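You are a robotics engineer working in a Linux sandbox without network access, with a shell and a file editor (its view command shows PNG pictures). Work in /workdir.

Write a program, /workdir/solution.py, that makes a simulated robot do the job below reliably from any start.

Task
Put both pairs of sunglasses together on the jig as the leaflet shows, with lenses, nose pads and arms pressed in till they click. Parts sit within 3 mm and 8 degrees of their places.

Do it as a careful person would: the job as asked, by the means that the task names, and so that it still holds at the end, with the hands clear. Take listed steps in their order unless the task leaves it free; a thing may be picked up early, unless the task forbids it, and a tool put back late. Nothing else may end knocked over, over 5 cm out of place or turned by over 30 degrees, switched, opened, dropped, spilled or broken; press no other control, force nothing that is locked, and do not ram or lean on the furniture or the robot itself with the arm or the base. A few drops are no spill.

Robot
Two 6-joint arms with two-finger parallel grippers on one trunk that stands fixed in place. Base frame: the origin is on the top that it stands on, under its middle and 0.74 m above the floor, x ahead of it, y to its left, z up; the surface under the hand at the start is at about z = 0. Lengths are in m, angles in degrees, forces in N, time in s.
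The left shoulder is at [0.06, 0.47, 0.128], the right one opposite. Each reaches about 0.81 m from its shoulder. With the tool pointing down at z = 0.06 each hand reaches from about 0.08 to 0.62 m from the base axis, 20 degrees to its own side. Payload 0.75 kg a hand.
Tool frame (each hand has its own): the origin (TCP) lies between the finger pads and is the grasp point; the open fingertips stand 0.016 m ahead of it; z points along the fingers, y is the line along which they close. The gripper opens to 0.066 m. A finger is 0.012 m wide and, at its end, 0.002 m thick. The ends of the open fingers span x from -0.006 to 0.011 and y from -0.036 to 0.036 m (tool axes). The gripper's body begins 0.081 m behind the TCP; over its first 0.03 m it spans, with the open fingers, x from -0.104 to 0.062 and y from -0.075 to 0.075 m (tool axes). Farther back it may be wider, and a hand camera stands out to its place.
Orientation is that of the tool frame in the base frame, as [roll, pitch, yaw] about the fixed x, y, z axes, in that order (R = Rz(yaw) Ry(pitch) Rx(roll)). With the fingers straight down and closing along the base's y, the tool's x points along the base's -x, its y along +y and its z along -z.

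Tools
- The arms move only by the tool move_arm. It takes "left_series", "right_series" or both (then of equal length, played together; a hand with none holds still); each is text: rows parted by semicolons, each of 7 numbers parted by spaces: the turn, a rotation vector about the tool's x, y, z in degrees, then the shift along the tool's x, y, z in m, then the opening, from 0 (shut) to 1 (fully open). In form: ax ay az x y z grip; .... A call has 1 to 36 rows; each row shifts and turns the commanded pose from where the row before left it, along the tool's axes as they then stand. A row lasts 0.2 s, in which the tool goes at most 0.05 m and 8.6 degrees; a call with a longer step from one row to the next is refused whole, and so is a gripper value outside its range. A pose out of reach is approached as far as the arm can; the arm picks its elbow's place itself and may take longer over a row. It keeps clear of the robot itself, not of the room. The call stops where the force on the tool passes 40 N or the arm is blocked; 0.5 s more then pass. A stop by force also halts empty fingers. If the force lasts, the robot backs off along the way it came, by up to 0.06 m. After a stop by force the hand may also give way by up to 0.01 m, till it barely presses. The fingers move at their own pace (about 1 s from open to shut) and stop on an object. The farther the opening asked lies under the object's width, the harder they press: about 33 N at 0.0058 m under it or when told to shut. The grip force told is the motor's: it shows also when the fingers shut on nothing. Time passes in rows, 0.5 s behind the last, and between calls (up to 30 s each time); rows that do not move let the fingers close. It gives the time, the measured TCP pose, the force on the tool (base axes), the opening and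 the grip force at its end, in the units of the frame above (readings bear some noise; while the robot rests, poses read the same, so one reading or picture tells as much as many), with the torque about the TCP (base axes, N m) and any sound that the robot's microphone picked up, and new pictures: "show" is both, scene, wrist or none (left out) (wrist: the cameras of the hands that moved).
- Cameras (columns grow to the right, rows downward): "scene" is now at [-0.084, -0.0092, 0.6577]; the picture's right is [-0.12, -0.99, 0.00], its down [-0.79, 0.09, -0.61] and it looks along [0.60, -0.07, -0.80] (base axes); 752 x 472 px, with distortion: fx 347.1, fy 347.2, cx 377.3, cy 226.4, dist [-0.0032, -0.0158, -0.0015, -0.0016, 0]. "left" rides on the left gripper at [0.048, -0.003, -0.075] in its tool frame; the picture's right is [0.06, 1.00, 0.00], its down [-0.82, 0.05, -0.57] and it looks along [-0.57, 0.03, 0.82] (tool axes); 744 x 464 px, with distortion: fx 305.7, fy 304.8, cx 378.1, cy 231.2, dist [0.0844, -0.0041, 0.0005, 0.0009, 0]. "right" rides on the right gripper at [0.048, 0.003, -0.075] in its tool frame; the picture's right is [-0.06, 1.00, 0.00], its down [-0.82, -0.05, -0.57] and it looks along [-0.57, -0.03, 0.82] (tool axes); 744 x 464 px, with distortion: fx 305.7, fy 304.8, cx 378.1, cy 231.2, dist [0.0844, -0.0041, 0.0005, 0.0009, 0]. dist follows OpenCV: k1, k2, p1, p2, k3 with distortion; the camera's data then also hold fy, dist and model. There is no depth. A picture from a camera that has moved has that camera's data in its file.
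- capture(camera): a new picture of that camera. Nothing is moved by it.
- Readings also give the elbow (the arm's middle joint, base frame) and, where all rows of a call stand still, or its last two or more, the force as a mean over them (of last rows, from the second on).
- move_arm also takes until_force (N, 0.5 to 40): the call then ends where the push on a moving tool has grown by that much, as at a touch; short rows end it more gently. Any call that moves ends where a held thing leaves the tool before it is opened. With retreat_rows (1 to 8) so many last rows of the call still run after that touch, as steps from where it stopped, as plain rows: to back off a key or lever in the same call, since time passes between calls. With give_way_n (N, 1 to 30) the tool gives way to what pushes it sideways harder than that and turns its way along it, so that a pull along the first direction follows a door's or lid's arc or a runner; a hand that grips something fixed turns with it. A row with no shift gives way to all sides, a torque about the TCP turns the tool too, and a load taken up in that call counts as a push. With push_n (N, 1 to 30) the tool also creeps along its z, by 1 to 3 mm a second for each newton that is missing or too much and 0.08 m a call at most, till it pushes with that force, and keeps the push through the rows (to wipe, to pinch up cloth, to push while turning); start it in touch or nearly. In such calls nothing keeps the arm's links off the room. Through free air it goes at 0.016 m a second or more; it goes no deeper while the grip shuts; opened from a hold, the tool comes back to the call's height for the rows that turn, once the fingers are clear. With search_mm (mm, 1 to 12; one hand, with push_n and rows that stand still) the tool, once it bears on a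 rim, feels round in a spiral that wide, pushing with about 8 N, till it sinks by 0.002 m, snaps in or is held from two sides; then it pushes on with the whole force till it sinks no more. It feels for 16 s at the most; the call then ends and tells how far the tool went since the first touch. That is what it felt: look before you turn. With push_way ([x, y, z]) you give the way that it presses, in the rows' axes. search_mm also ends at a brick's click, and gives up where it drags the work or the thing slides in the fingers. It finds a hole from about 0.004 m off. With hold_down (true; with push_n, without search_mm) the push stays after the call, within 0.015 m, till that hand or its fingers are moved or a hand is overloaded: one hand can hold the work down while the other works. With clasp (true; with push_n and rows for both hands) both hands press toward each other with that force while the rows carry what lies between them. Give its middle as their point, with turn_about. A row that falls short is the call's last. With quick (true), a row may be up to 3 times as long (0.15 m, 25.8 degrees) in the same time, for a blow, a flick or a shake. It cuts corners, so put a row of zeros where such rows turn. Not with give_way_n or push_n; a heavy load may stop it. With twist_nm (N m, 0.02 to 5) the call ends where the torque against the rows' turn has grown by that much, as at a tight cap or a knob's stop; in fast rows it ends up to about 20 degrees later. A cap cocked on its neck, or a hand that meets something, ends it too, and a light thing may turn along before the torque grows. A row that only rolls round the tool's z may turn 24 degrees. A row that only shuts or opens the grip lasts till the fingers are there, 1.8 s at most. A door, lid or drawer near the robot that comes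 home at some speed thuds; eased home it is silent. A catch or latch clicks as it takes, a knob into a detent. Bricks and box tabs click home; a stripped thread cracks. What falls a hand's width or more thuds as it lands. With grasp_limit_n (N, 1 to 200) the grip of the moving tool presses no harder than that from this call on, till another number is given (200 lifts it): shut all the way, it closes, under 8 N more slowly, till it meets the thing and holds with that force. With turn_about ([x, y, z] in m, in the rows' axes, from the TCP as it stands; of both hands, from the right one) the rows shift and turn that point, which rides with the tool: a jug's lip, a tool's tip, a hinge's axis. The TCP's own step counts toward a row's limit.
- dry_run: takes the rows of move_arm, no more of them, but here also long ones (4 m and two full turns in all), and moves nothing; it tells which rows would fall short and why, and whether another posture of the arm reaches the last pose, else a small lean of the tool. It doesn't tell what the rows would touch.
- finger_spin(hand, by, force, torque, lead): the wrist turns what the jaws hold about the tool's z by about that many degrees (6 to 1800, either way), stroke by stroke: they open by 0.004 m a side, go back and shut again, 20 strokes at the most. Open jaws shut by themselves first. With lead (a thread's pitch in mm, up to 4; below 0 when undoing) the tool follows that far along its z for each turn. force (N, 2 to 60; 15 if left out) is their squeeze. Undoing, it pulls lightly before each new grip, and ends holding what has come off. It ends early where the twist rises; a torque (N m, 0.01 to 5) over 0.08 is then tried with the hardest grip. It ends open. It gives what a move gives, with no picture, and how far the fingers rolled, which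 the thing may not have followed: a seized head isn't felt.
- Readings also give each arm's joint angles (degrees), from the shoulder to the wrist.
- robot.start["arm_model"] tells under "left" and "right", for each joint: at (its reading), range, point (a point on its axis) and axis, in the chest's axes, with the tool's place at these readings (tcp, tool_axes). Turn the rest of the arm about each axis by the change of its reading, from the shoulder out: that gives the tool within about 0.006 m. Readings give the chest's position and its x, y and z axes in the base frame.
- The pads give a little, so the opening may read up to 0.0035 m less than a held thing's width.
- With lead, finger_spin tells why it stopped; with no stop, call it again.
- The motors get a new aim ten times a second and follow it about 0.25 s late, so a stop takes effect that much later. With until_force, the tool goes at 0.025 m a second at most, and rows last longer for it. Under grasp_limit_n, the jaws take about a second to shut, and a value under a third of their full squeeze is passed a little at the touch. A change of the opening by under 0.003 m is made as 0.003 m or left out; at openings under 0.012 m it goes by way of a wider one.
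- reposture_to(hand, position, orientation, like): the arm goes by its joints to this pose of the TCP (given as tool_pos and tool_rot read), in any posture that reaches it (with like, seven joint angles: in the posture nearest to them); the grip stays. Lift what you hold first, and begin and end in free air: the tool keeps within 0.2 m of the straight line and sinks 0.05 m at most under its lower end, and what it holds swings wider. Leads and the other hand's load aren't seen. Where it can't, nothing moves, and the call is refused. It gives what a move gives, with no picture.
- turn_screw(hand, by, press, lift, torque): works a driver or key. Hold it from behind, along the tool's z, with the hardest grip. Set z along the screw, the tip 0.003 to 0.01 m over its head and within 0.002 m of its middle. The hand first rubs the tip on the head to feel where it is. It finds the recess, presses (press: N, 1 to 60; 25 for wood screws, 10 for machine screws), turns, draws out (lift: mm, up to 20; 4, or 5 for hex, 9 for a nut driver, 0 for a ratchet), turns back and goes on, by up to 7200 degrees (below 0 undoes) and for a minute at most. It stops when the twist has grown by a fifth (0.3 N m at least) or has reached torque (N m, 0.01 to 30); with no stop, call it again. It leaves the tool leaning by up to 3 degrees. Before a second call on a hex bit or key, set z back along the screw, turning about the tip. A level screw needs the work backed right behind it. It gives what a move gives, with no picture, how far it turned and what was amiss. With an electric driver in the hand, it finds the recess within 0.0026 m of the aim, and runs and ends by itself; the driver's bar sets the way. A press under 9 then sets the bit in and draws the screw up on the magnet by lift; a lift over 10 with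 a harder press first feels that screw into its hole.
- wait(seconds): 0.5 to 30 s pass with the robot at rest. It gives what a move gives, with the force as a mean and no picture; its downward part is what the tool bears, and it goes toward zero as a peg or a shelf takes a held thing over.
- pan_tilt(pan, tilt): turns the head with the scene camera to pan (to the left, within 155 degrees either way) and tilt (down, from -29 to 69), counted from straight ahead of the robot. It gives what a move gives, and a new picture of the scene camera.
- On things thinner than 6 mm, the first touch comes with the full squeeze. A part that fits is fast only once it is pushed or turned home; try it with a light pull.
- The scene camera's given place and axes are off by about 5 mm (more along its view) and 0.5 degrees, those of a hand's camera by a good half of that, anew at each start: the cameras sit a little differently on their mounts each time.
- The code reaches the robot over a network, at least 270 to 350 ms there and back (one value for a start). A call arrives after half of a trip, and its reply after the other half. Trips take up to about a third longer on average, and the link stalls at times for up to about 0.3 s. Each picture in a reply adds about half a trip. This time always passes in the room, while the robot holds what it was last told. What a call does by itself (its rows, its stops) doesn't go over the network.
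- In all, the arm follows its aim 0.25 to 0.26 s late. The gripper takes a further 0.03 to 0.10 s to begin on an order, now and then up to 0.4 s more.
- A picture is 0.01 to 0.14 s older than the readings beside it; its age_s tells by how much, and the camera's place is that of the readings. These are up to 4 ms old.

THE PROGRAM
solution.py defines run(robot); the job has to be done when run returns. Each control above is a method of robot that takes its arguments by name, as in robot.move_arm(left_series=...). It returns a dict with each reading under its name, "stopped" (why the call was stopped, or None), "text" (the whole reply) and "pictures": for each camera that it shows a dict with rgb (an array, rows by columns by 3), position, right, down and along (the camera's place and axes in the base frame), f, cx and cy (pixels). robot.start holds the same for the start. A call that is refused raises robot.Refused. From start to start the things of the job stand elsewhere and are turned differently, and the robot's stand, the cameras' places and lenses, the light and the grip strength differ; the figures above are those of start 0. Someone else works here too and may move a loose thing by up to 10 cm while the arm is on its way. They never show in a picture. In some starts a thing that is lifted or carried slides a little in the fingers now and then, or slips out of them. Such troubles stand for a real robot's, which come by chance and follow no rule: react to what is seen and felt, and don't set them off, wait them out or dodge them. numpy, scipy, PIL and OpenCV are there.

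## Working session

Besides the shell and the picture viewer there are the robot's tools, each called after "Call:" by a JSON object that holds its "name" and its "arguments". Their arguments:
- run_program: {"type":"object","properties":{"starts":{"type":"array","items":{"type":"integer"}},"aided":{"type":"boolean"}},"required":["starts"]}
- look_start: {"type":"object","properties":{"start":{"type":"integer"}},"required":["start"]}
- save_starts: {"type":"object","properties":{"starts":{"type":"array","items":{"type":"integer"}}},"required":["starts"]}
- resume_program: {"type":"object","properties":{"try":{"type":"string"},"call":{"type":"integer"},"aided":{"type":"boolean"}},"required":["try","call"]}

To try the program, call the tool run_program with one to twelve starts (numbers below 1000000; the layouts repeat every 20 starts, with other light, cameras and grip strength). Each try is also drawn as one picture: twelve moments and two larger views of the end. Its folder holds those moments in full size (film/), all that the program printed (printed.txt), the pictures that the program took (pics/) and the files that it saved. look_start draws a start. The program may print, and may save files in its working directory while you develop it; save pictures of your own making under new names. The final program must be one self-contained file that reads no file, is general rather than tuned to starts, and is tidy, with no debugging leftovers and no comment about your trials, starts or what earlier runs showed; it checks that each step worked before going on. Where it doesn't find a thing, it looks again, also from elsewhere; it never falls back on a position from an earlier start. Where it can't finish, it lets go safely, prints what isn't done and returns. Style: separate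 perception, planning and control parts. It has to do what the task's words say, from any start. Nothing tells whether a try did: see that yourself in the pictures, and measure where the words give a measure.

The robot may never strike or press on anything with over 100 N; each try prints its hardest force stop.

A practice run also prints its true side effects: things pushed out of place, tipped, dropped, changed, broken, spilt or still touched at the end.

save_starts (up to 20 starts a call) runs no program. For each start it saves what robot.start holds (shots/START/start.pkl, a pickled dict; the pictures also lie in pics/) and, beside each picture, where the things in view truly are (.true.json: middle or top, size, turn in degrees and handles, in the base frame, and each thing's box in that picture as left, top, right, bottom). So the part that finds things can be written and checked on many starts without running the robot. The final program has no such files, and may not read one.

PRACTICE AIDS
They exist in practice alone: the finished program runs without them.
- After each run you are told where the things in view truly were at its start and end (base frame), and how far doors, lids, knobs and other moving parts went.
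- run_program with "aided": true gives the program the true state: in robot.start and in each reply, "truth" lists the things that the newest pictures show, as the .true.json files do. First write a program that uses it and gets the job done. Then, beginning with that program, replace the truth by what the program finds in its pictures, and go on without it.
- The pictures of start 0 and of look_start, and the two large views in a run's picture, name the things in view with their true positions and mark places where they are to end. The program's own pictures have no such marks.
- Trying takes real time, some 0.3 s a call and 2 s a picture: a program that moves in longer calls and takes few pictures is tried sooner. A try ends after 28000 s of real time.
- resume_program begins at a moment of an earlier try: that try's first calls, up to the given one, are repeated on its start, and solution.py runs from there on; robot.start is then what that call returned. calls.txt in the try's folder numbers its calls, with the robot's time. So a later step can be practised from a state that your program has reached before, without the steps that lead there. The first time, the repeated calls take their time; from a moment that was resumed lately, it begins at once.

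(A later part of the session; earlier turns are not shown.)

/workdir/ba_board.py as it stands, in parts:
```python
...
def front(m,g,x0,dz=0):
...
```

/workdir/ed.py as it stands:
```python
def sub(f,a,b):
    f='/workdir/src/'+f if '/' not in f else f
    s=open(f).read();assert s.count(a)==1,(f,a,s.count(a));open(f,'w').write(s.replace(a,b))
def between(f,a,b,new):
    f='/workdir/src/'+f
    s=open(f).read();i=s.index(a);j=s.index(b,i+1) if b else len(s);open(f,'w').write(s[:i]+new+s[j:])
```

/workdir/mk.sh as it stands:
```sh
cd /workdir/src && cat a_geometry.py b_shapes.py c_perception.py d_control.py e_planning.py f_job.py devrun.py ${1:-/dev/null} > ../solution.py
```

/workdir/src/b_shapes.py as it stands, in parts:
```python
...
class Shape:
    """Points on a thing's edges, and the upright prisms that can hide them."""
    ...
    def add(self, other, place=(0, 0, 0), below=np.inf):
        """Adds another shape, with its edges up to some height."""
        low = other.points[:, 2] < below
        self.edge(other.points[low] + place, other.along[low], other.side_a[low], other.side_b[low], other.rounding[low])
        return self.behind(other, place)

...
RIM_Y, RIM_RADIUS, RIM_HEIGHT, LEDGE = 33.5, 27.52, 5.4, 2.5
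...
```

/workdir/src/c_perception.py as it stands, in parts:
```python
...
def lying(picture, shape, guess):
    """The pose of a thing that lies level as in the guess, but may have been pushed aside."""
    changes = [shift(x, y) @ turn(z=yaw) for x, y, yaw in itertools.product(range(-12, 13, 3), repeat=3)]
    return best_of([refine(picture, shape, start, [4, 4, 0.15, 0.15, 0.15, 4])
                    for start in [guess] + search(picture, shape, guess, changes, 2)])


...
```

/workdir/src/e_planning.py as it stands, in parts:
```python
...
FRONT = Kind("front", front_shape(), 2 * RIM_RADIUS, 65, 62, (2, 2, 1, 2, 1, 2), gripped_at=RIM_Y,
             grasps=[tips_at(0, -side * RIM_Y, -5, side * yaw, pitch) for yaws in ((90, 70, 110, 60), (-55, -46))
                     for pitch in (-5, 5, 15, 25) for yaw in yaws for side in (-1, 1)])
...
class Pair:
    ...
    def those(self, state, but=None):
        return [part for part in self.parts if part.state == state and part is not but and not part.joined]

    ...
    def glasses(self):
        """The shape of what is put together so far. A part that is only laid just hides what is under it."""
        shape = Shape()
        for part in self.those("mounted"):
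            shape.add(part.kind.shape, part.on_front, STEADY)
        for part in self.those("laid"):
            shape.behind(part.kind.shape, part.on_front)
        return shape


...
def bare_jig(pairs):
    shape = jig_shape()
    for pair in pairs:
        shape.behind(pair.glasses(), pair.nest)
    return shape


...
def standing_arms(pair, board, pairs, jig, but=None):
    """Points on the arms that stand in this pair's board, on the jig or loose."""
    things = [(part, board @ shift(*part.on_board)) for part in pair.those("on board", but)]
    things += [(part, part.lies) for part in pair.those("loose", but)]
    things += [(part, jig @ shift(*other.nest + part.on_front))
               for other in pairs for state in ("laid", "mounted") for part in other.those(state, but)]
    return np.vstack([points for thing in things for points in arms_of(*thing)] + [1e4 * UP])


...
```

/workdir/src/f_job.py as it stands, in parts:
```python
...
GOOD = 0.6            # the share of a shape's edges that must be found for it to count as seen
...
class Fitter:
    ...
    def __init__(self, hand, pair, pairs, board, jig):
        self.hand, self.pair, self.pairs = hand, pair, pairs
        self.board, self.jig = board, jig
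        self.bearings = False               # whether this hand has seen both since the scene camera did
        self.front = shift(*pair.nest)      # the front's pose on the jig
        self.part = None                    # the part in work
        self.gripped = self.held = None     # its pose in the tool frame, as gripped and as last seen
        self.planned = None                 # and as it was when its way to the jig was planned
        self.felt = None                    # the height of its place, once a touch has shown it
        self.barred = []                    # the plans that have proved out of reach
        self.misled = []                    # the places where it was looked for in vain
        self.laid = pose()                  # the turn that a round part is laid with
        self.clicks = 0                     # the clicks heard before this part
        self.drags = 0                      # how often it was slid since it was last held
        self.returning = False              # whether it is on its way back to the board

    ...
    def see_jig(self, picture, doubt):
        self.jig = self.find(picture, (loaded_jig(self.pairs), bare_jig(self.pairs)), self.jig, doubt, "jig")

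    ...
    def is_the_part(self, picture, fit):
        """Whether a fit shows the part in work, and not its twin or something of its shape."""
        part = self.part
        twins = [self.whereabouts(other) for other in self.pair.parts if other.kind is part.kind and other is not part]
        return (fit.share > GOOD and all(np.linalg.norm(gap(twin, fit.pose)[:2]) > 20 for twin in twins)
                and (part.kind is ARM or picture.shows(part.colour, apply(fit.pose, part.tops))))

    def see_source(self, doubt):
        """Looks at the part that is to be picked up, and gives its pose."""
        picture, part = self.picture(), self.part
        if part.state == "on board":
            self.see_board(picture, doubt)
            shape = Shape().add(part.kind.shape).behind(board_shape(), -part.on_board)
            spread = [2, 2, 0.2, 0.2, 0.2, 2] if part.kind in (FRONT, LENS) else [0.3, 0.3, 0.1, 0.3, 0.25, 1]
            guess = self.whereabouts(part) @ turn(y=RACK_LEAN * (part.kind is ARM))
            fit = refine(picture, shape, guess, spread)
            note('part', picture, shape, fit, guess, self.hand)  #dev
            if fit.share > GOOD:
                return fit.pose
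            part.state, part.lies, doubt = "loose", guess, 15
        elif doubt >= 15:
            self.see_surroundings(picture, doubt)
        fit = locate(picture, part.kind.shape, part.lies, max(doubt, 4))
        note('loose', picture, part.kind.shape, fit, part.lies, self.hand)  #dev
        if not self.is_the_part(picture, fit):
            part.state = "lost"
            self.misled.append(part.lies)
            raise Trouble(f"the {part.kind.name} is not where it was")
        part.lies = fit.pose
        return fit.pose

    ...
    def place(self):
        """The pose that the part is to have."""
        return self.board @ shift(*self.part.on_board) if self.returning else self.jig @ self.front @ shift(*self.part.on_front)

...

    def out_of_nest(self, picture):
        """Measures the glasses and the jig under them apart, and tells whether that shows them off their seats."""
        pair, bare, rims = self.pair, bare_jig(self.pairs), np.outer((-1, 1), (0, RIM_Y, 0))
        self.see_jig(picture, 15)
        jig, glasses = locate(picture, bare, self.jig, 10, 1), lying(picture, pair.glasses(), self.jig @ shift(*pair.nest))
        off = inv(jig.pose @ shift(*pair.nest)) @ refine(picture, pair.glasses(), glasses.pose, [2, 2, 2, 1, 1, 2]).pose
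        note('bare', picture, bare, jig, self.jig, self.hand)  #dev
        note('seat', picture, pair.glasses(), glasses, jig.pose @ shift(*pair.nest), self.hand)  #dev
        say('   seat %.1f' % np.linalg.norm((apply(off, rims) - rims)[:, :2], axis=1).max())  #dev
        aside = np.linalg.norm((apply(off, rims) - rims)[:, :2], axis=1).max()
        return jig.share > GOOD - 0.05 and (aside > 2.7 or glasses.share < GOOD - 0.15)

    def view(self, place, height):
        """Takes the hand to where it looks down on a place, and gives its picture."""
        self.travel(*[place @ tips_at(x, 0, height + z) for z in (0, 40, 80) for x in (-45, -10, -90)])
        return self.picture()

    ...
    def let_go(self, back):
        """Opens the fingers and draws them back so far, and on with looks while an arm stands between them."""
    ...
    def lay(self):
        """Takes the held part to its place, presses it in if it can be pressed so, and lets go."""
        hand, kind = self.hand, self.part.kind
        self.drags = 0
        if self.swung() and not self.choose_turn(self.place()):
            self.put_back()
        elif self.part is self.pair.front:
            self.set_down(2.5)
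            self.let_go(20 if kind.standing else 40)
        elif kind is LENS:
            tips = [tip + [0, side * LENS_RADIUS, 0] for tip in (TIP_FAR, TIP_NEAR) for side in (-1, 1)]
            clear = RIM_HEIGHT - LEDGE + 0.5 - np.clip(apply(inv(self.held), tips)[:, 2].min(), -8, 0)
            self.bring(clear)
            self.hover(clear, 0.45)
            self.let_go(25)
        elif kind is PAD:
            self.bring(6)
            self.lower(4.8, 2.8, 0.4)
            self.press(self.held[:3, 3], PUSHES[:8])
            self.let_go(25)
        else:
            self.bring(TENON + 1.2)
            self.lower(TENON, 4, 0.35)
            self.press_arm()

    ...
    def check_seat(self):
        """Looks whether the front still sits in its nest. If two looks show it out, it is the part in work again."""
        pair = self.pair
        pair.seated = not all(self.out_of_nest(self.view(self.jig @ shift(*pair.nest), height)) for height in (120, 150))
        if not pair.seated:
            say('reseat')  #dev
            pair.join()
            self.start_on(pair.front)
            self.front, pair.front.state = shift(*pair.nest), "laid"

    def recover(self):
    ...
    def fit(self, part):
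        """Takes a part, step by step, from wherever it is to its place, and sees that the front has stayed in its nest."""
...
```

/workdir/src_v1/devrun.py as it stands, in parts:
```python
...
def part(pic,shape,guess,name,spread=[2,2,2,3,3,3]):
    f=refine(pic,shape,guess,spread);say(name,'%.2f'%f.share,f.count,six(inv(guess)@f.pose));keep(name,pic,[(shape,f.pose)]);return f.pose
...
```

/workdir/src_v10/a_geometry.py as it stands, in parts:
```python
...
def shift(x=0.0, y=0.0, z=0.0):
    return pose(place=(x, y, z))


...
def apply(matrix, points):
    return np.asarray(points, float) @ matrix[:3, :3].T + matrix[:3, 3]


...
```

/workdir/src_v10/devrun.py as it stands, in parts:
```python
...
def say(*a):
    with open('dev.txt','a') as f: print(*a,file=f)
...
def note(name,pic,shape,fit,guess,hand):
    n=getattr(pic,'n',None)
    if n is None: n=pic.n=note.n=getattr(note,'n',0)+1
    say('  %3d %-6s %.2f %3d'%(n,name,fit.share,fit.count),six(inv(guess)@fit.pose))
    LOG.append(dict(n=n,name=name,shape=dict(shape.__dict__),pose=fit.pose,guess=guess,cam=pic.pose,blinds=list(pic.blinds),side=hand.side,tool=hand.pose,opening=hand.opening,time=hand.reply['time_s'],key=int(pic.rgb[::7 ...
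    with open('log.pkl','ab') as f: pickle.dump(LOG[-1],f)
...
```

```bash
cd /workdir && cat > /tmp/e2.py <<'E'
from ed import *
between('f_job.py','    def out_of_nest(self, picture):','    def view(self','''    def out_of_nest(self, picture):
        """Fits the glasses and the jig under them apart, on one level, and tells whether they disagree."""
        self.see_jig(picture, 15)
        nest, rims = self.jig @ shift(*self.pair.nest), np.outer((-1, 1), (0, RIM_Y, 0))
        under = lying(picture, Shape().add(bare_jig(self.pairs), -self.pair.nest), nest)
        glasses = lying(picture, self.pair.glasses(), nest)
        aside = np.linalg.norm(apply(under.pose, rims) - apply(glasses.pose, rims), axis=1).max()
        note('bare', picture, Shape().add(bare_jig(self.pairs), -self.pair.nest), under, nest, self.hand)  #dev
        note('seat', picture, self.pair.glasses(), glasses, nest, self.hand)  #dev
        say('   seat %.1f %.2f %.2f' % (aside, under.share, glasses.share))  #dev
        return aside > 2 or min(under.share, glasses.share) < GOOD - 0.05

''')
sub('f_job.py','''            self.front, pair.front.state = shift(*pair.nest), "laid"
''','''            self.front = shift(*pair.nest)
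            pair.front.state, pair.front.lies = "loose", self.place()
''')
sub('f_job.py','''            self.let_go(20 if kind.standing else 40)
''','''            self.let_go(20 if kind.standing else 40)
            if kind is not FRONT:           # with lenses in, it hides its nest from so near
                self.part.state = "mounted"
''')
sub('f_job.py','''        if not self.is_the_part(picture, fit):
            part.state = "lost"''','''        if not (self.is_the_part(picture, fit) if doubt >= 15 else fit.share > GOOD):
            part.state = "lost"''')
sub('e_planning.py','''        for part in self.those("laid"):
''','''        for part in self.those("laid") + [self.front] * (self.front.state == "loose"):
''')
sub('e_planning.py','''        """The shape of what is put together so far. A part that is only laid just hides what is under it."""''',
'''        """The shape of what is put together so far. A part that is only laid, or a loose front, just hides its place."""''')
sub('e_planning.py','''    things += [(part, part.lies) for part in pair.those("loose", but)]
''','''    things += [(part, part.lies) for other in pairs for part in other.those("loose", but)]
    things += [(other.front, other.front.lies) for other in pairs if other.front.state == "lost"]
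''')
E
PYTHONPATH=/workdir python /tmp/e2.py && sh mk.sh && python mock.py 14 && python mock.py 6 0.05 3 | tail -3; sh sec.sh 053 212 4 | grep -v "slide\|miss\|settle\|push" | sed -n 9,32p | cut -c1-150;  sh sec.sh 053 212 9 | grep -B6 -A22 -m1 "placed" | grep -v "slide\|miss\|push" | cut -c1-150
```

```text
Both pairs are put together.
calls 444 time 850
Both pairs are put together.
calls 509 time 971
    5 board  0.84 530 [ 2.47  0.24  0.72 -0.07 -0.24  0.28]
    5 part   0.85 362 [ 0.01 -0.04 -0.1  -0.11  0.03 -0.03]
   grip 54.300000000000004 [-0.24 -0.2   0.15  0.13 -0.24  0.19] [ 0.01 -0.   -0.1  -0.01  0.    0.1 ]
!! 57.5 stopped in row 1 (left hand): the held thing left the tool; the commanded pose is now the measured one []
tortoiseshell front: stopped in row 1 (left hand): the held thing left the tool; the commanded pose is now the measured one
    6 spot   0.63 292 [-13.21   6.04 -19.53   0.17  11.9   -2.59]
    7 board  0.90 447 [-8.75  1.56 -3.72  0.56  0.88 -1.37]
    7 loose  0.55 260 [ 5.57 -1.    2.73 -0.44  0.08  0.71]
tortoiseshell front: the front is not where it was
    8 spot   0.66 315 [ 0.03  1.23 -1.3   0.79 -1.31  0.09]
    9 board  0.89 449 [ 0.36  0.43 -0.45  0.01 -0.09  0.05]
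    9 loose  0.56 267 [ 5.98 -1.87  3.6  -0.74 -0.41  0.93]
tortoiseshell front: the front is not where it was
   10 spot   0.79 349 [ 1.21  0.19 -1.6  -0.01 -9.09  0.16]
   11 board  0.90 453 [-0.   -0.15  0.21 -0.05 -0.03 -0.  ]
   11 loose  0.86 373 [ 6.1  -2.31  2.97 -0.16 -0.42  1.12]
   -> loose 118.5
   margin 20 [ -0.1   33.39  16.31 -64.85 152.78   8.54]
   12 board  0.82 320 [ 0.66  1.37 -0.8   0.35  0.21  0.55]
   12 loose  0.86 261 [ 1.    0.94 -0.69  0.73  0.3   0.71]
   13 loose  0.84 266 [ 4.06 -0.66  0.95 -0.22 -0.55  0.39]
   14 loose  0.79 255 [ 1.85 -0.33  0.51 -0.11 -0.27  0.51]
   grip 54.0 [-0.09 -0.42 -0.02  0.26  0.13 -0.14] [0. 0. 0. 0. 0. 0.]
   SLID 0.6635420333788405 200 0.799951594545862 238 [-1.4  -0.49  0.23  0.14 -0.15 -1.39]
   88 jig    0.92  64 [ 0.94  0.08  0.08  0.14 -0.22 -0.05]
   sink [4.18 3.01 1.73 1.83 1.83]
   -> laid 902.4
   89 jig    0.86 105 [-1.22 -0.08 -0.42 -0.13 -0.25 -0.02]
   89 placed 0.92 203 [-2.03 -1.01  1.87  0.72 -0.67  4.07]
   -> loose 903.7
   margin 20 [   1.82  -28.49   15.39  100.86 -144.05    4.4 ]
   90 jig    0.61 727 [ 0.24 -2.23  1.26 -0.23  0.55  0.48]
   90 loose  0.88 294 [-0.63 -1.73  0.49  0.47 -1.15  0.14]
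   91 loose  0.90 363 [ 1.48  0.37 -0.21  0.06 -0.04 -0.2 ]
   settle 0 0s [ 0.27 -0.44] -0.46 [ 0.04  0.11 -0.72] [ 0.2  -0.14] low 2.5 elbow 119.3
   settle 0 0s [-0.72 -0.73] 1.30 [ 0.04  0.11 -0.72] [ 0.14 -0.07] low 1.6 elbow 120.6
   92 loose  0.90 385 [ 0.56  0.32 -0.11 -0.04  0.06  0.02]
   settle 9 27s [-0.02  0.04] 0.35 [-0.23  0.45 -1.01] [ 0.17 -0.13] low -0.9 elbow 121.2
   grip 54.0 [ 1.14  0.18 -0.6   0.34 -0.07 -1.19] [0. 0. 0. 0. 0. 0.]
   93 held   0.87 353 [ 0.07 -0.01  0.18 -0.   -0.02 -0.12]
!! 960.2 stopped in row 7 (right hand): the held thing left the tool; the commanded pose is now the measured one []
coral front: stopped in row 7 (right hand): the held thing left the tool; the commanded pose is now the measured one
   94 spot   0.87 345 [ -6.1   -9.04 -54.18  -1.75   2.49  -1.6 ]
   95 jig    0.67 495 [-2.65 -0.78 -0.83  0.28  0.35 -0.33]
   95 loose  0.86 299 [ 1.36  2.21  0.36  0.34 -0.13 -0.18]
   -> loose 980.6
```

```bash
cd /workdir && ls && wc -l src/*.py solution.py && cat mk.sh && ls runs | tail -15
```

```text
ba.py
ba_board.py
ba_jig.py
board.pkl
board2.pkl
body.py
bun.py
clear.py
col.py
e50.py
e51.py
e52.py
e53.py
ed.py
fing.pkl
fing.py
fing2.py
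fr.py
fric.pkl
geo.py
hyst.npy
jig.pkl
kin.py
lay.pkl
lib0.py
lib1.py
mk.sh
mock.py
mont.py
off.py
par.pkl
par2.pkl
pics
plot.py
rep.py
restfit.py
runs
seat.pkl
seat_out.pkl
seat_out0.pkl
seat_out1.pkl
sec.sh
shots
solution.py
src
src_v1
src_v10
src_v2
src_v3
src_v4
src_v5
src_v6
src_v7
src_v8
src_v9
st.py
start0
t.py
t10.py
t11.py
t12.py
t13.py
t14.py
t15.py
t16.py
t17.py
t18.py
t19.py
t2.py
t20.py
t3.py
t4.py
t5.py
t6.py
t7.py
t8.py
t9.py
tab.py
tr.py
tr2.py
tr3.py
w.py
w1.py
zoom.py
    95 src/a_geometry.py
   292 src/b_shapes.py
   225 src/c_perception.py
   288 src/d_control.py
    12 src/dev.py
    40 src/devrun.py
   247 src/e_planning.py
    24 src/exp.py
   730 src/f_job.py
  1917 solution.py
  3870 total
cd /workdir/src && cat a_geometry.py b_shapes.py c_perception.py d_control.py e_planning.py f_job.py devrun.py ${1:-/dev/null} > ../solution.py
052_start205
052_start206
052_start207
052_start208
052_start209
053_start210
053_start211
053_start212
053_start213
053_start214
053_start215
053_start216
053_start217
053_start218
053_start219
```

```bash
cd /workdir && cat src/a_geometry.py src/b_shapes.py
```

```text
"""Puts two pairs of sunglasses together on the jig, in the leaflet's order.

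Lengths are in mm and angles in degrees, except in the calls to the robot. A pose is a 4 x 4 matrix.
The parts of this file: geometry, shapes, perception, control, planning, the job.
"""
import contextlib
import dataclasses
import itertools
import re

import cv2
import numpy as np
from scipy.spatial import ConvexHull
from scipy.spatial.transform import Rotation

# ======================================================================================================
# Geometry
# ======================================================================================================

UP = np.array([0.0, 0.0, 1.0])


def pose(axes=np.eye(3), place=(0, 0, 0)):
    matrix = np.eye(4)
    matrix[:3, :3], matrix[:3, 3] = axes, place
    return matrix


def shift(x=0.0, y=0.0, z=0.0):
    return pose(place=(x, y, z))


def turn(x=0.0, y=0.0, z=0.0):
    """The turn by a rotation vector."""
    return pose(Rotation.from_rotvec([x, y, z], degrees=True).as_matrix())


def step(six):
    """The pose that six numbers stand for: a shift, then a rotation vector."""
    return shift(*six[:3]) @ turn(*six[3:])


def six(matrix):
    return np.r_[matrix[:3, 3], Rotation.from_matrix(matrix[:3, :3]).as_rotvec(degrees=True)]


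def inv(matrix):
    return pose(matrix[:3, :3].T, -matrix[:3, :3].T @ matrix[:3, 3])


def apply(matrix, points):
    return np.asarray(points, float) @ matrix[:3, :3].T + matrix[:3, 3]


def unit(vectors):
    return vectors / np.maximum(np.linalg.norm(vectors, axis=-1, keepdims=True), 1e-12)


def gap(start, end):
    """The shift and the turn, in the outer frame's axes, that lead from one pose to another."""
    return six(pose(end[:3, :3] @ start[:3, :3].T, end[:3, 3] - start[:3, 3]))


def moved(start, by):
    """A pose shifted, and turned about its own origin, in the outer frame's axes."""
    return pose(turn(*by[3:])[:3, :3] @ start[:3, :3], start[:3, 3] + by[:3])


def distance(one, other):
    return np.linalg.norm(one[:3, 3] - other[:3, 3])


def heading(matrix):
    return np.degrees(np.arctan2(matrix[1, 0], matrix[0, 0]))


def tilt(matrix):
    return np.degrees(np.arccos(np.clip(matrix[2, 2], -1, 1)))


def fingers_down(yaw=0.0, pitch=0.0):
    """The tool pointing down, its camera facing along yaw; pitch leans the fingertips that way."""
    return turn(z=yaw) @ turn(y=180 - pitch)


def backed(tool, way):
    """The tool drawn back along its fingers."""
    return tool @ shift(z=-way)


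def facing(tool):
    """The yaw of a tool that points down."""
    return np.degrees(np.arctan2(-tool[0, 1], tool[1, 1]))


# ======================================================================================================
# Shapes: what the things look like. In each frame x points away from the robot, y left and z up.
# ======================================================================================================

HOLLOW = -1.0
COLOURS = {                 # the hue and how far it may differ, the least and the most saturation
    "tortoiseshell": (28, 18, 0.5, 1.0), "green": (130, 45, 0.15, 1.0), "orange": (32, 15, 0.62, 1.0),
    "coral": (5, 18, 0.4, 1.0), "blue": (220, 35, 0.15, 1.0), "white": (0, 180, 0.0, 0.33)}


class Shape:
    """Points on a thing's edges, and the upright prisms that can hide them."""

    def __init__(self):
        self.points, self.along, self.side_a, self.side_b, self.rounding = (np.zeros((0, 3)) for _ in range(5))
        self.prisms = []

    def edge(self, *values):
        """Adds points, the edge's direction, the normals of its two faces and its radius (below 0: a hollow edge)."""
        for name, value in zip(("points", "along", "side_a", "side_b", "rounding"), values):
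            setattr(self, name, np.vstack([getattr(self, name), np.broadcast_to(value, values[0].shape)]))

    def line(self, start, end, side_a, side_b, spacing=2.0, rounding=0.0):
        start, end = np.array(start, float), np.array(end, float)
        count = max(3, int(np.linalg.norm(end - start) / spacing))
        share = (np.arange(count)[:, None] + 1.0) / (count + 1)
        self.edge(start + share * (end - start), unit(end - start), side_a, side_b, rounding)

    def circle(self, x, y, z, radius, facing=1, outer=1, rounding=0.0, count=56):
        out = spokes(count)
        self.edge([x, y, z] + radius * out, np.cross(UP, out), outer * out, facing * UP, rounding)

    def outline(self, corners, z, facing=1, outer=1, spacing=2.0, rounding=0.0):
        """Level edges between corners that run counterclockwise."""
        for start, end in zip(corners[:-1], corners[1:]):
            out = np.cross(unit(np.r_[np.subtract(end, start), 0]), UP)
            self.line((*start, z), (*end, z), outer * out, facing * UP, spacing, rounding)

    def box(self, x, y, half_x, half_y, low, high, spacing=2.0, rounding=0.0, stands=True):
        corners = rectangle(x, y, half_x, half_y)
        self.outline(corners, high, spacing=spacing, rounding=rounding)
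        self.outline(corners, low, 1 if stands else -1, spacing=spacing, rounding=HOLLOW if stands else rounding)
        for cx, cy in corners[:4]:
            self.line((cx, cy, low), (cx, cy, high), [np.sign(cx - x), 0, 0], [0, np.sign(cy - y), 0], spacing, rounding)
        self.block(x, y, half_x, half_y, low, high)

    def block(self, x, y, half_x, half_y, low, high):
        self.prisms.append(("block", np.array([x, y, low]), high - low, half_x, half_y))

    def ring(self, x, y, inner, outer, low, high):
        self.prisms.append(("ring", np.array([x, y, low]), high - low, inner, outer))

    def add(self, other, place=(0, 0, 0), below=np.inf):
        """Adds another shape, with its edges up to some height."""
        low = other.points[:, 2] < below
        self.edge(other.points[low] + place, other.along[low], other.side_a[low], other.side_b[low], other.rounding[low])
        return self.behind(other, place)

    def behind(self, other, place):
        """Lets another shape hide this one."""
        self.prisms += [(kind, foot + place, *size) for kind, foot, *size in other.prisms]
        return self

    def contour(self, eye):
        """Where the edges seem to lie from this place, which on a rounded one depends on the line of sight."""
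        sight, both = unit(eye - self.points), self.side_a + self.side_b
        grazing = unit(np.cross(self.along, sight))
        grazing *= np.sign((grazing * both).sum(1))[:, None]
        in_full_view = np.minimum((sight * self.side_a).sum(1), (sight * self.side_b).sum(1)) > 0
        return self.points + np.maximum(self.rounding, 0) * (np.where(in_full_view[:, None], unit(both), grazing) - both)

    def seen_from(self, eye):
        """Which edge points show clearly from this place."""
        sight = unit(eye - self.points)
        a, b = (sight * self.side_a).sum(1), (sight * self.side_b).sum(1)
        less, more = np.minimum(a, b), np.maximum(a, b)
        seen = np.where(self.rounding[:, 0] < 0, less > 0.15, (more > 0.01) & ((less <= 0.01) | (less > 0.3)))
        rise = np.where(np.abs(sight[:, 2]) < 1e-3, 1e-3, sight[:, 2])
        for kind, foot, height, u, v in self.prisms:
            levels = foot[2] + np.linspace(0.1, height - 0.1, int(np.clip(height / 1.5, 3, 12)))
            reach = (levels[:, None] - self.points[:, 2]) / rise
            x = self.points[:, 0] + reach * sight[:, 0] - foot[0]
            y = self.points[:, 1] + reach * sight[:, 1] - foot[1]
            if kind == "ring":
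                inside = (x * x + y * y < (v - 0.2) ** 2) & (np.hypot(x, y) > u + 0.2)
            else:
                inside = (np.abs(x) < u - 0.2) & (np.abs(y) < v - 0.2)
            seen &= ~(inside & (reach > 0.3)).any(0)
        return seen

    def tops(self):
        """Points that show the thing's colour from above."""
        points = np.vstack([foot + height * UP + (kind == "ring") * (u + v) / 2 * spokes(12)
                            for kind, foot, height, u, v in self.prisms])
        return points[points[:, 2] > 0.4 * points[:, 2].max()]

    def hulls(self):
        """Corner points of convex bodies that together cover the thing."""
        round_about, bodies = spokes(24), []
        for kind, foot, height, u, v in self.prisms:
            if kind == "block":
                bases = [np.c_[rectangle(0, 0, u, v), np.zeros(5)]]
            elif u < 0:
                bases = [v * round_about]
            else:
                bases = [np.vstack([r * round_about[[k - 2, k - 1, k]] for r in (u, v)]) for k in range(0, 24, 2)]
            bodies += [foot + np.vstack([base, base + height * UP]) for base in bases]
        return bodies

    def surface(self):
        """Points all over the thing."""
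        points = [self.points[::2]]
        for kind, foot, height, u, v in self.prisms:
            grid = itertools.product(*(np.linspace(-half, half, int(abs(half) / 2) + 2) for half in (u, v)), [0])
            points.append(foot + height * UP + (v * spokes(24) if kind == "ring" else list(grid)))
        return np.vstack(points)


def spokes(count):
    """Level directions all round."""
    angle = (np.arange(count) + 0.5) * 2 * np.pi / count
    return np.c_[np.cos(angle), np.sin(angle), 0 * angle]


def rectangle(x, y, half_x, half_y):
    return [(x + i * half_x, y + j * half_y) for i, j in ((-1, -1), (1, -1), (1, 1), (-1, 1), (-1, -1))]


RIM_Y, RIM_RADIUS, RIM_HEIGHT, LEDGE = 33.5, 27.52, 5.4, 2.5
SOCKET_X, SOCKET_Y, SOCKET_TOP = 13.05, 65.55, 10.55
PEG_X, BRIDGE_TOP = 11.0, 4.9
LENS_RADIUS, LENS_HEIGHT = 22.87, 3.0
PAD_HALF_WIDTH, PAD_HEIGHT = 8.55, 9.7
ARM_HALF_WIDTH, TENON = 2.5, 7.0
FRONT_ENDS = [(RIM_RADIUS, 0, 0), (-RIM_RADIUS, 0, 0), (0, RIM_Y + RIM_RADIUS, 0), (0, -RIM_Y - RIM_RADIUS, 0)]
NEST_Y, NEST_Z, RACK_TOP = 85.0, 30.0, 43.5


def socket_shape():
    """The origin is where the tip of an arm's tenon is to be."""
    shape = Shape()
    shape.box(0, 0, 6.3, 4.82, TENON - SOCKET_TOP, TENON, 1.3, 0.27, stands=False)
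    shape.outline(rectangle(0, 0, 3.56, 2.06), TENON + 0.01, outer=-1, spacing=1.1)
    return shape


def front_shape():
    """The origin lies between the rims' middles, at their underside."""
    shape = Shape()
    for side in (-1, 1):
        y = side * RIM_Y
        shape.circle(0, y, RIM_HEIGHT, RIM_RADIUS, rounding=0.25)
        shape.circle(0, y, 0, RIM_RADIUS, facing=-1, rounding=0.6)
        shape.circle(0, y, RIM_HEIGHT, 24.37, outer=-1)
        shape.circle(0, y, LEDGE + 0.1, 20.92, outer=-1)
        shape.ring(0, y, 24.37, RIM_RADIUS, 0, RIM_HEIGHT)
        shape.ring(0, y, 20.92, RIM_RADIUS, 0, LEDGE + 0.1)
        shape.add(socket_shape(), (SOCKET_X, side * SOCKET_Y, SOCKET_TOP - TENON))
        shape.block(SOCKET_X, side * 61, 6.25, 3, 0, RIM_HEIGHT)
    shape.outline([(15.7, -8), (15.7, 8)], BRIDGE_TOP, spacing=1.5, rounding=0.25)
    shape.outline([(6.6, 6), (6.6, -6)], BRIDGE_TOP, spacing=1.5, rounding=0.25)
    shape.block(PEG_X, 0, 4.5, 12, 0, BRIDGE_TOP)
    return shape


def lens_shape():
    """The origin is the middle of the underside."""
    shape = Shape()
    shape.circle(0, 0, LENS_HEIGHT, LENS_RADIUS, rounding=1.08, count=80)
    shape.circle(0, 0, 0, LENS_RADIUS, facing=-1, rounding=1.08, count=80)
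    shape.ring(0, 0, -1, LENS_RADIUS - 0.3, 0, LENS_HEIGHT)
    return shape


def pad_shape():
    """The origin is the middle of the body's underside; the legs point toward the robot."""
    shape, w, top, toward = Shape(), PAD_HALF_WIDTH, PAD_HEIGHT, [-1, 0, 0]
    shape.outline([(-15.9, -w), (4.7, -w), (4.7, w), (-15.9, w)], top, spacing=0.9, rounding=0.4)
    shape.line((-4.7, -2.8, 0), (-4.7, 2.8, 0), toward, -UP, 0.9, 0.4)
    shape.block(0, 0, 4.6, w - 0.1, 0.3, top - 0.4)
    for side in (-1, 1):
        shape.line((-4.7, side * 2.9, top), (-15.9, side * 5.7, top - 0.2), [-0.24, -0.97 * side, 0], UP, 0.9, 0.4)
        shape.line((-15.9, side * 5.7, 1.1), (-15.9, side * w, 1.1), toward, -UP, 0.7, 0.4)
        for y, out in ((5.7, -1), (w, 1)):
            shape.line((-15.9, side * y, 1.1), (-15.9, side * y, top), toward, [0, side * out, 0], 1.6, 0.4)
        shape.block(-10.2, side * 7.1, 5.6, 1.35, 1.5, top - 0.6)
    return shape


def arm_shape():
    """The origin is the tip of the tenon; the hook leans toward the robot."""
    shape, flat = Shape(), np.array([1, 0, 1])
    near = np.array([(-4.6, 2.65, TENON), (-3.3, 2.35, 95), (-10.8, 2.33, 115), (-27.5, 2.33, 138.4)])
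    far = np.array([(4.6, 2.65, TENON), (3.3, 2.35, 95), (-3.2, 2.33, 115), (-18.5, 2.33, 139)])
    for corners, facing in ((near, -1), (far, 1)):
        for low, high in zip(corners[:-1], corners[1:]):
            out = facing * unit(np.cross([0, 1, 0], (high - low) * flat))
            for side in (-1, 1):
                shape.line(low * [1, side, 1], high * [1, side, 1], out, [0, side, 0], 2.2, 0.2)
        shape.line(corners[0] * [1, -0.8, 1], corners[0] * [1, 0.8, 1], [facing, 0, 0], -UP, 0.25, 0.2)
        shape.line(corners[-1] * [1, -1, 1], corners[-1], out, UP, 0.5, 0.2)
    for notch in near[1:3]:
        shape.line(notch * [1, -0.7, 1], notch * [1, 0.7, 1], [-1, 0, 0], [-1, 0, 0], 0.2, HOLLOW)
    for side in (-1, 1):
        shape.line(near[-1] * [1, side, 1], far[-1] * [1, side, 1], UP, [0, side, 0], 1.3, 0.2)
        shape.line((-3.3, side * 1.8, 0.8), (-3.3, side * 1.8, 5.2), [-1, 0, 0], [0, side, 0], 0.7)
    shape.line((-3.3, -1.4, 0.8), (-3.3, 1.4, 0.8), [-1, 0, 0], -UP, 0.25)
    shape.block(0, 0, 3.3, ARM_HALF_WIDTH, TENON + 0.5, 95)
    shape.block(0, 0, 3.2, 1.7, 1.0, TENON + 0.5)
    return shape


def board_shape():
    """The origin is on the table under the board's middle."""
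    shape = Shape()
    shape.box(0, 0, 85, 85, 0, 9.7, 4.1, 2.1)
    shape.box(65.2, 0, 12, 59.9, 9.7, RACK_TOP, 3.3, 0.3)
    for side in (-1, 1):
        shape.block(-55, side * RIM_Y, 16, 18, 9.7, 20)
        shape.ring(8.1, side * 50, -1, 13, 9.7, 21.6)
    shape.block(13.1, 0, 5, 7, 9.7, 19.9)
    return shape


def jig_shape():
    """The origin is on the table under the jig's middle."""
    shape = Shape()
    shape.box(0, 0, 50, 170, 0, 18.2, 4.3, 2.5)
    for nest in (-NEST_Y, NEST_Y):
        for side in (-1, 1):
            y = nest + side * RIM_Y
            shape.circle(0, y, NEST_Z, 24.5)
            shape.circle(0, y, NEST_Z + 1.8, 19.9)
            shape.circle(0, y, 18.2, 24.5, rounding=HOLLOW)
            shape.ring(0, y, -1, 24.5, 18.2, NEST_Z)
            shape.ring(0, y, -1, 19.9, NEST_Z, NEST_Z + 1.8)
            shape.box(SOCKET_X, nest + side * SOCKET_Y, 5.75, 4.5, 18.2, NEST_Z - 0.1, rounding=0.2)
        shape.ring(-10, nest, -1, 4.5, 18.2, 35)
    return shape


TIP_Z = 15.5          # the fingertips, ahead of the TCP
TIP_X = 4.0           # the middle of their ends
TIPS = np.array([TIP_X, 0, TIP_Z])
PINCH = TIPS - [0, 0, 3]
TIP_FAR, TIP_NEAR = np.array([-1.0, -0.2, 15.1]), np.array([8.95, 0.1, 15.95])
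FAR_EDGE, NEAR_EDGE = np.array([-0.366, 0.102, -1.0]), np.array([0.196, 0.454, -1.0])


def tips_at(x, y, z, yaw=0.0, pitch=0.0):
    """The tool's pose with its fingertips at this place."""
    return shift(x, y, z) @ fingers_down(yaw, pitch) @ shift(*-TIPS)


def finger_outlines(opening):
    """Each finger's outline as its own camera sees it, in the tool frame, from the far root to the near one."""
    bend = TIP_NEAR + 36 * NEAR_EDGE
    line = np.array([TIP_FAR + 62 * FAR_EDGE, TIP_FAR, TIP_NEAR, bend, bend + [0, 90, 0]]) + [0, opening / 2, 0]
    return line, line * [1, -1, 1]


def fingers_shape(opening):
    shape = Shape()
    for root, far, near, bend, _ in finger_outlines(opening):
        for start, end, spacing in ((far, far + 0.6 * (root - far), 2.5), (far, near, 1), (near, bend, 2.5)):
            shape.line(start, end, [0.6, 0, -0.8], [-0.6, 0, 0.8], spacing)
    return shape


def finger_bodies(opening):
    """Convex bodies that together cover the fingers in their camera's picture."""
    return [body for root, far, near, bend, beyond in finger_outlines(opening)
            for body in (np.array([root, far, near, bend]), np.array([root, bend, beyond, root + beyond - bend]))]


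def finger_boxes(opening):
    """Boxes that cover the fingers, as rows of lowest and highest x, y and z in the tool frame."""
    boxes = []
    for up in range(6, 97, 6):
        far, near = TIP_FAR + up * FAR_EDGE, TIP_NEAR + up * NEAR_EDGE
        for side in (-1, 1):
            ys = sorted(side * (opening / 2 + np.array([0, min(near[1] + 2, 21)])))
            boxes.append((max(far[0], -24), min(near[0], 24), *ys, TIP_Z - up, TIP_Z - up + 6))
    return np.array(boxes, float)


def hand_boxes(opening):
    """Boxes that cover the whole hand."""
    return np.vstack([(-25, 25, -75, 75, -125, -81), (-104, -55, -25, 25, -140, -96), (-60, -25, -20, 20, -140, -110),
                      (25, 62, -13, 13, -88, -60), (-30, 30, -30, 30, -220, -110), finger_boxes(opening)])
```

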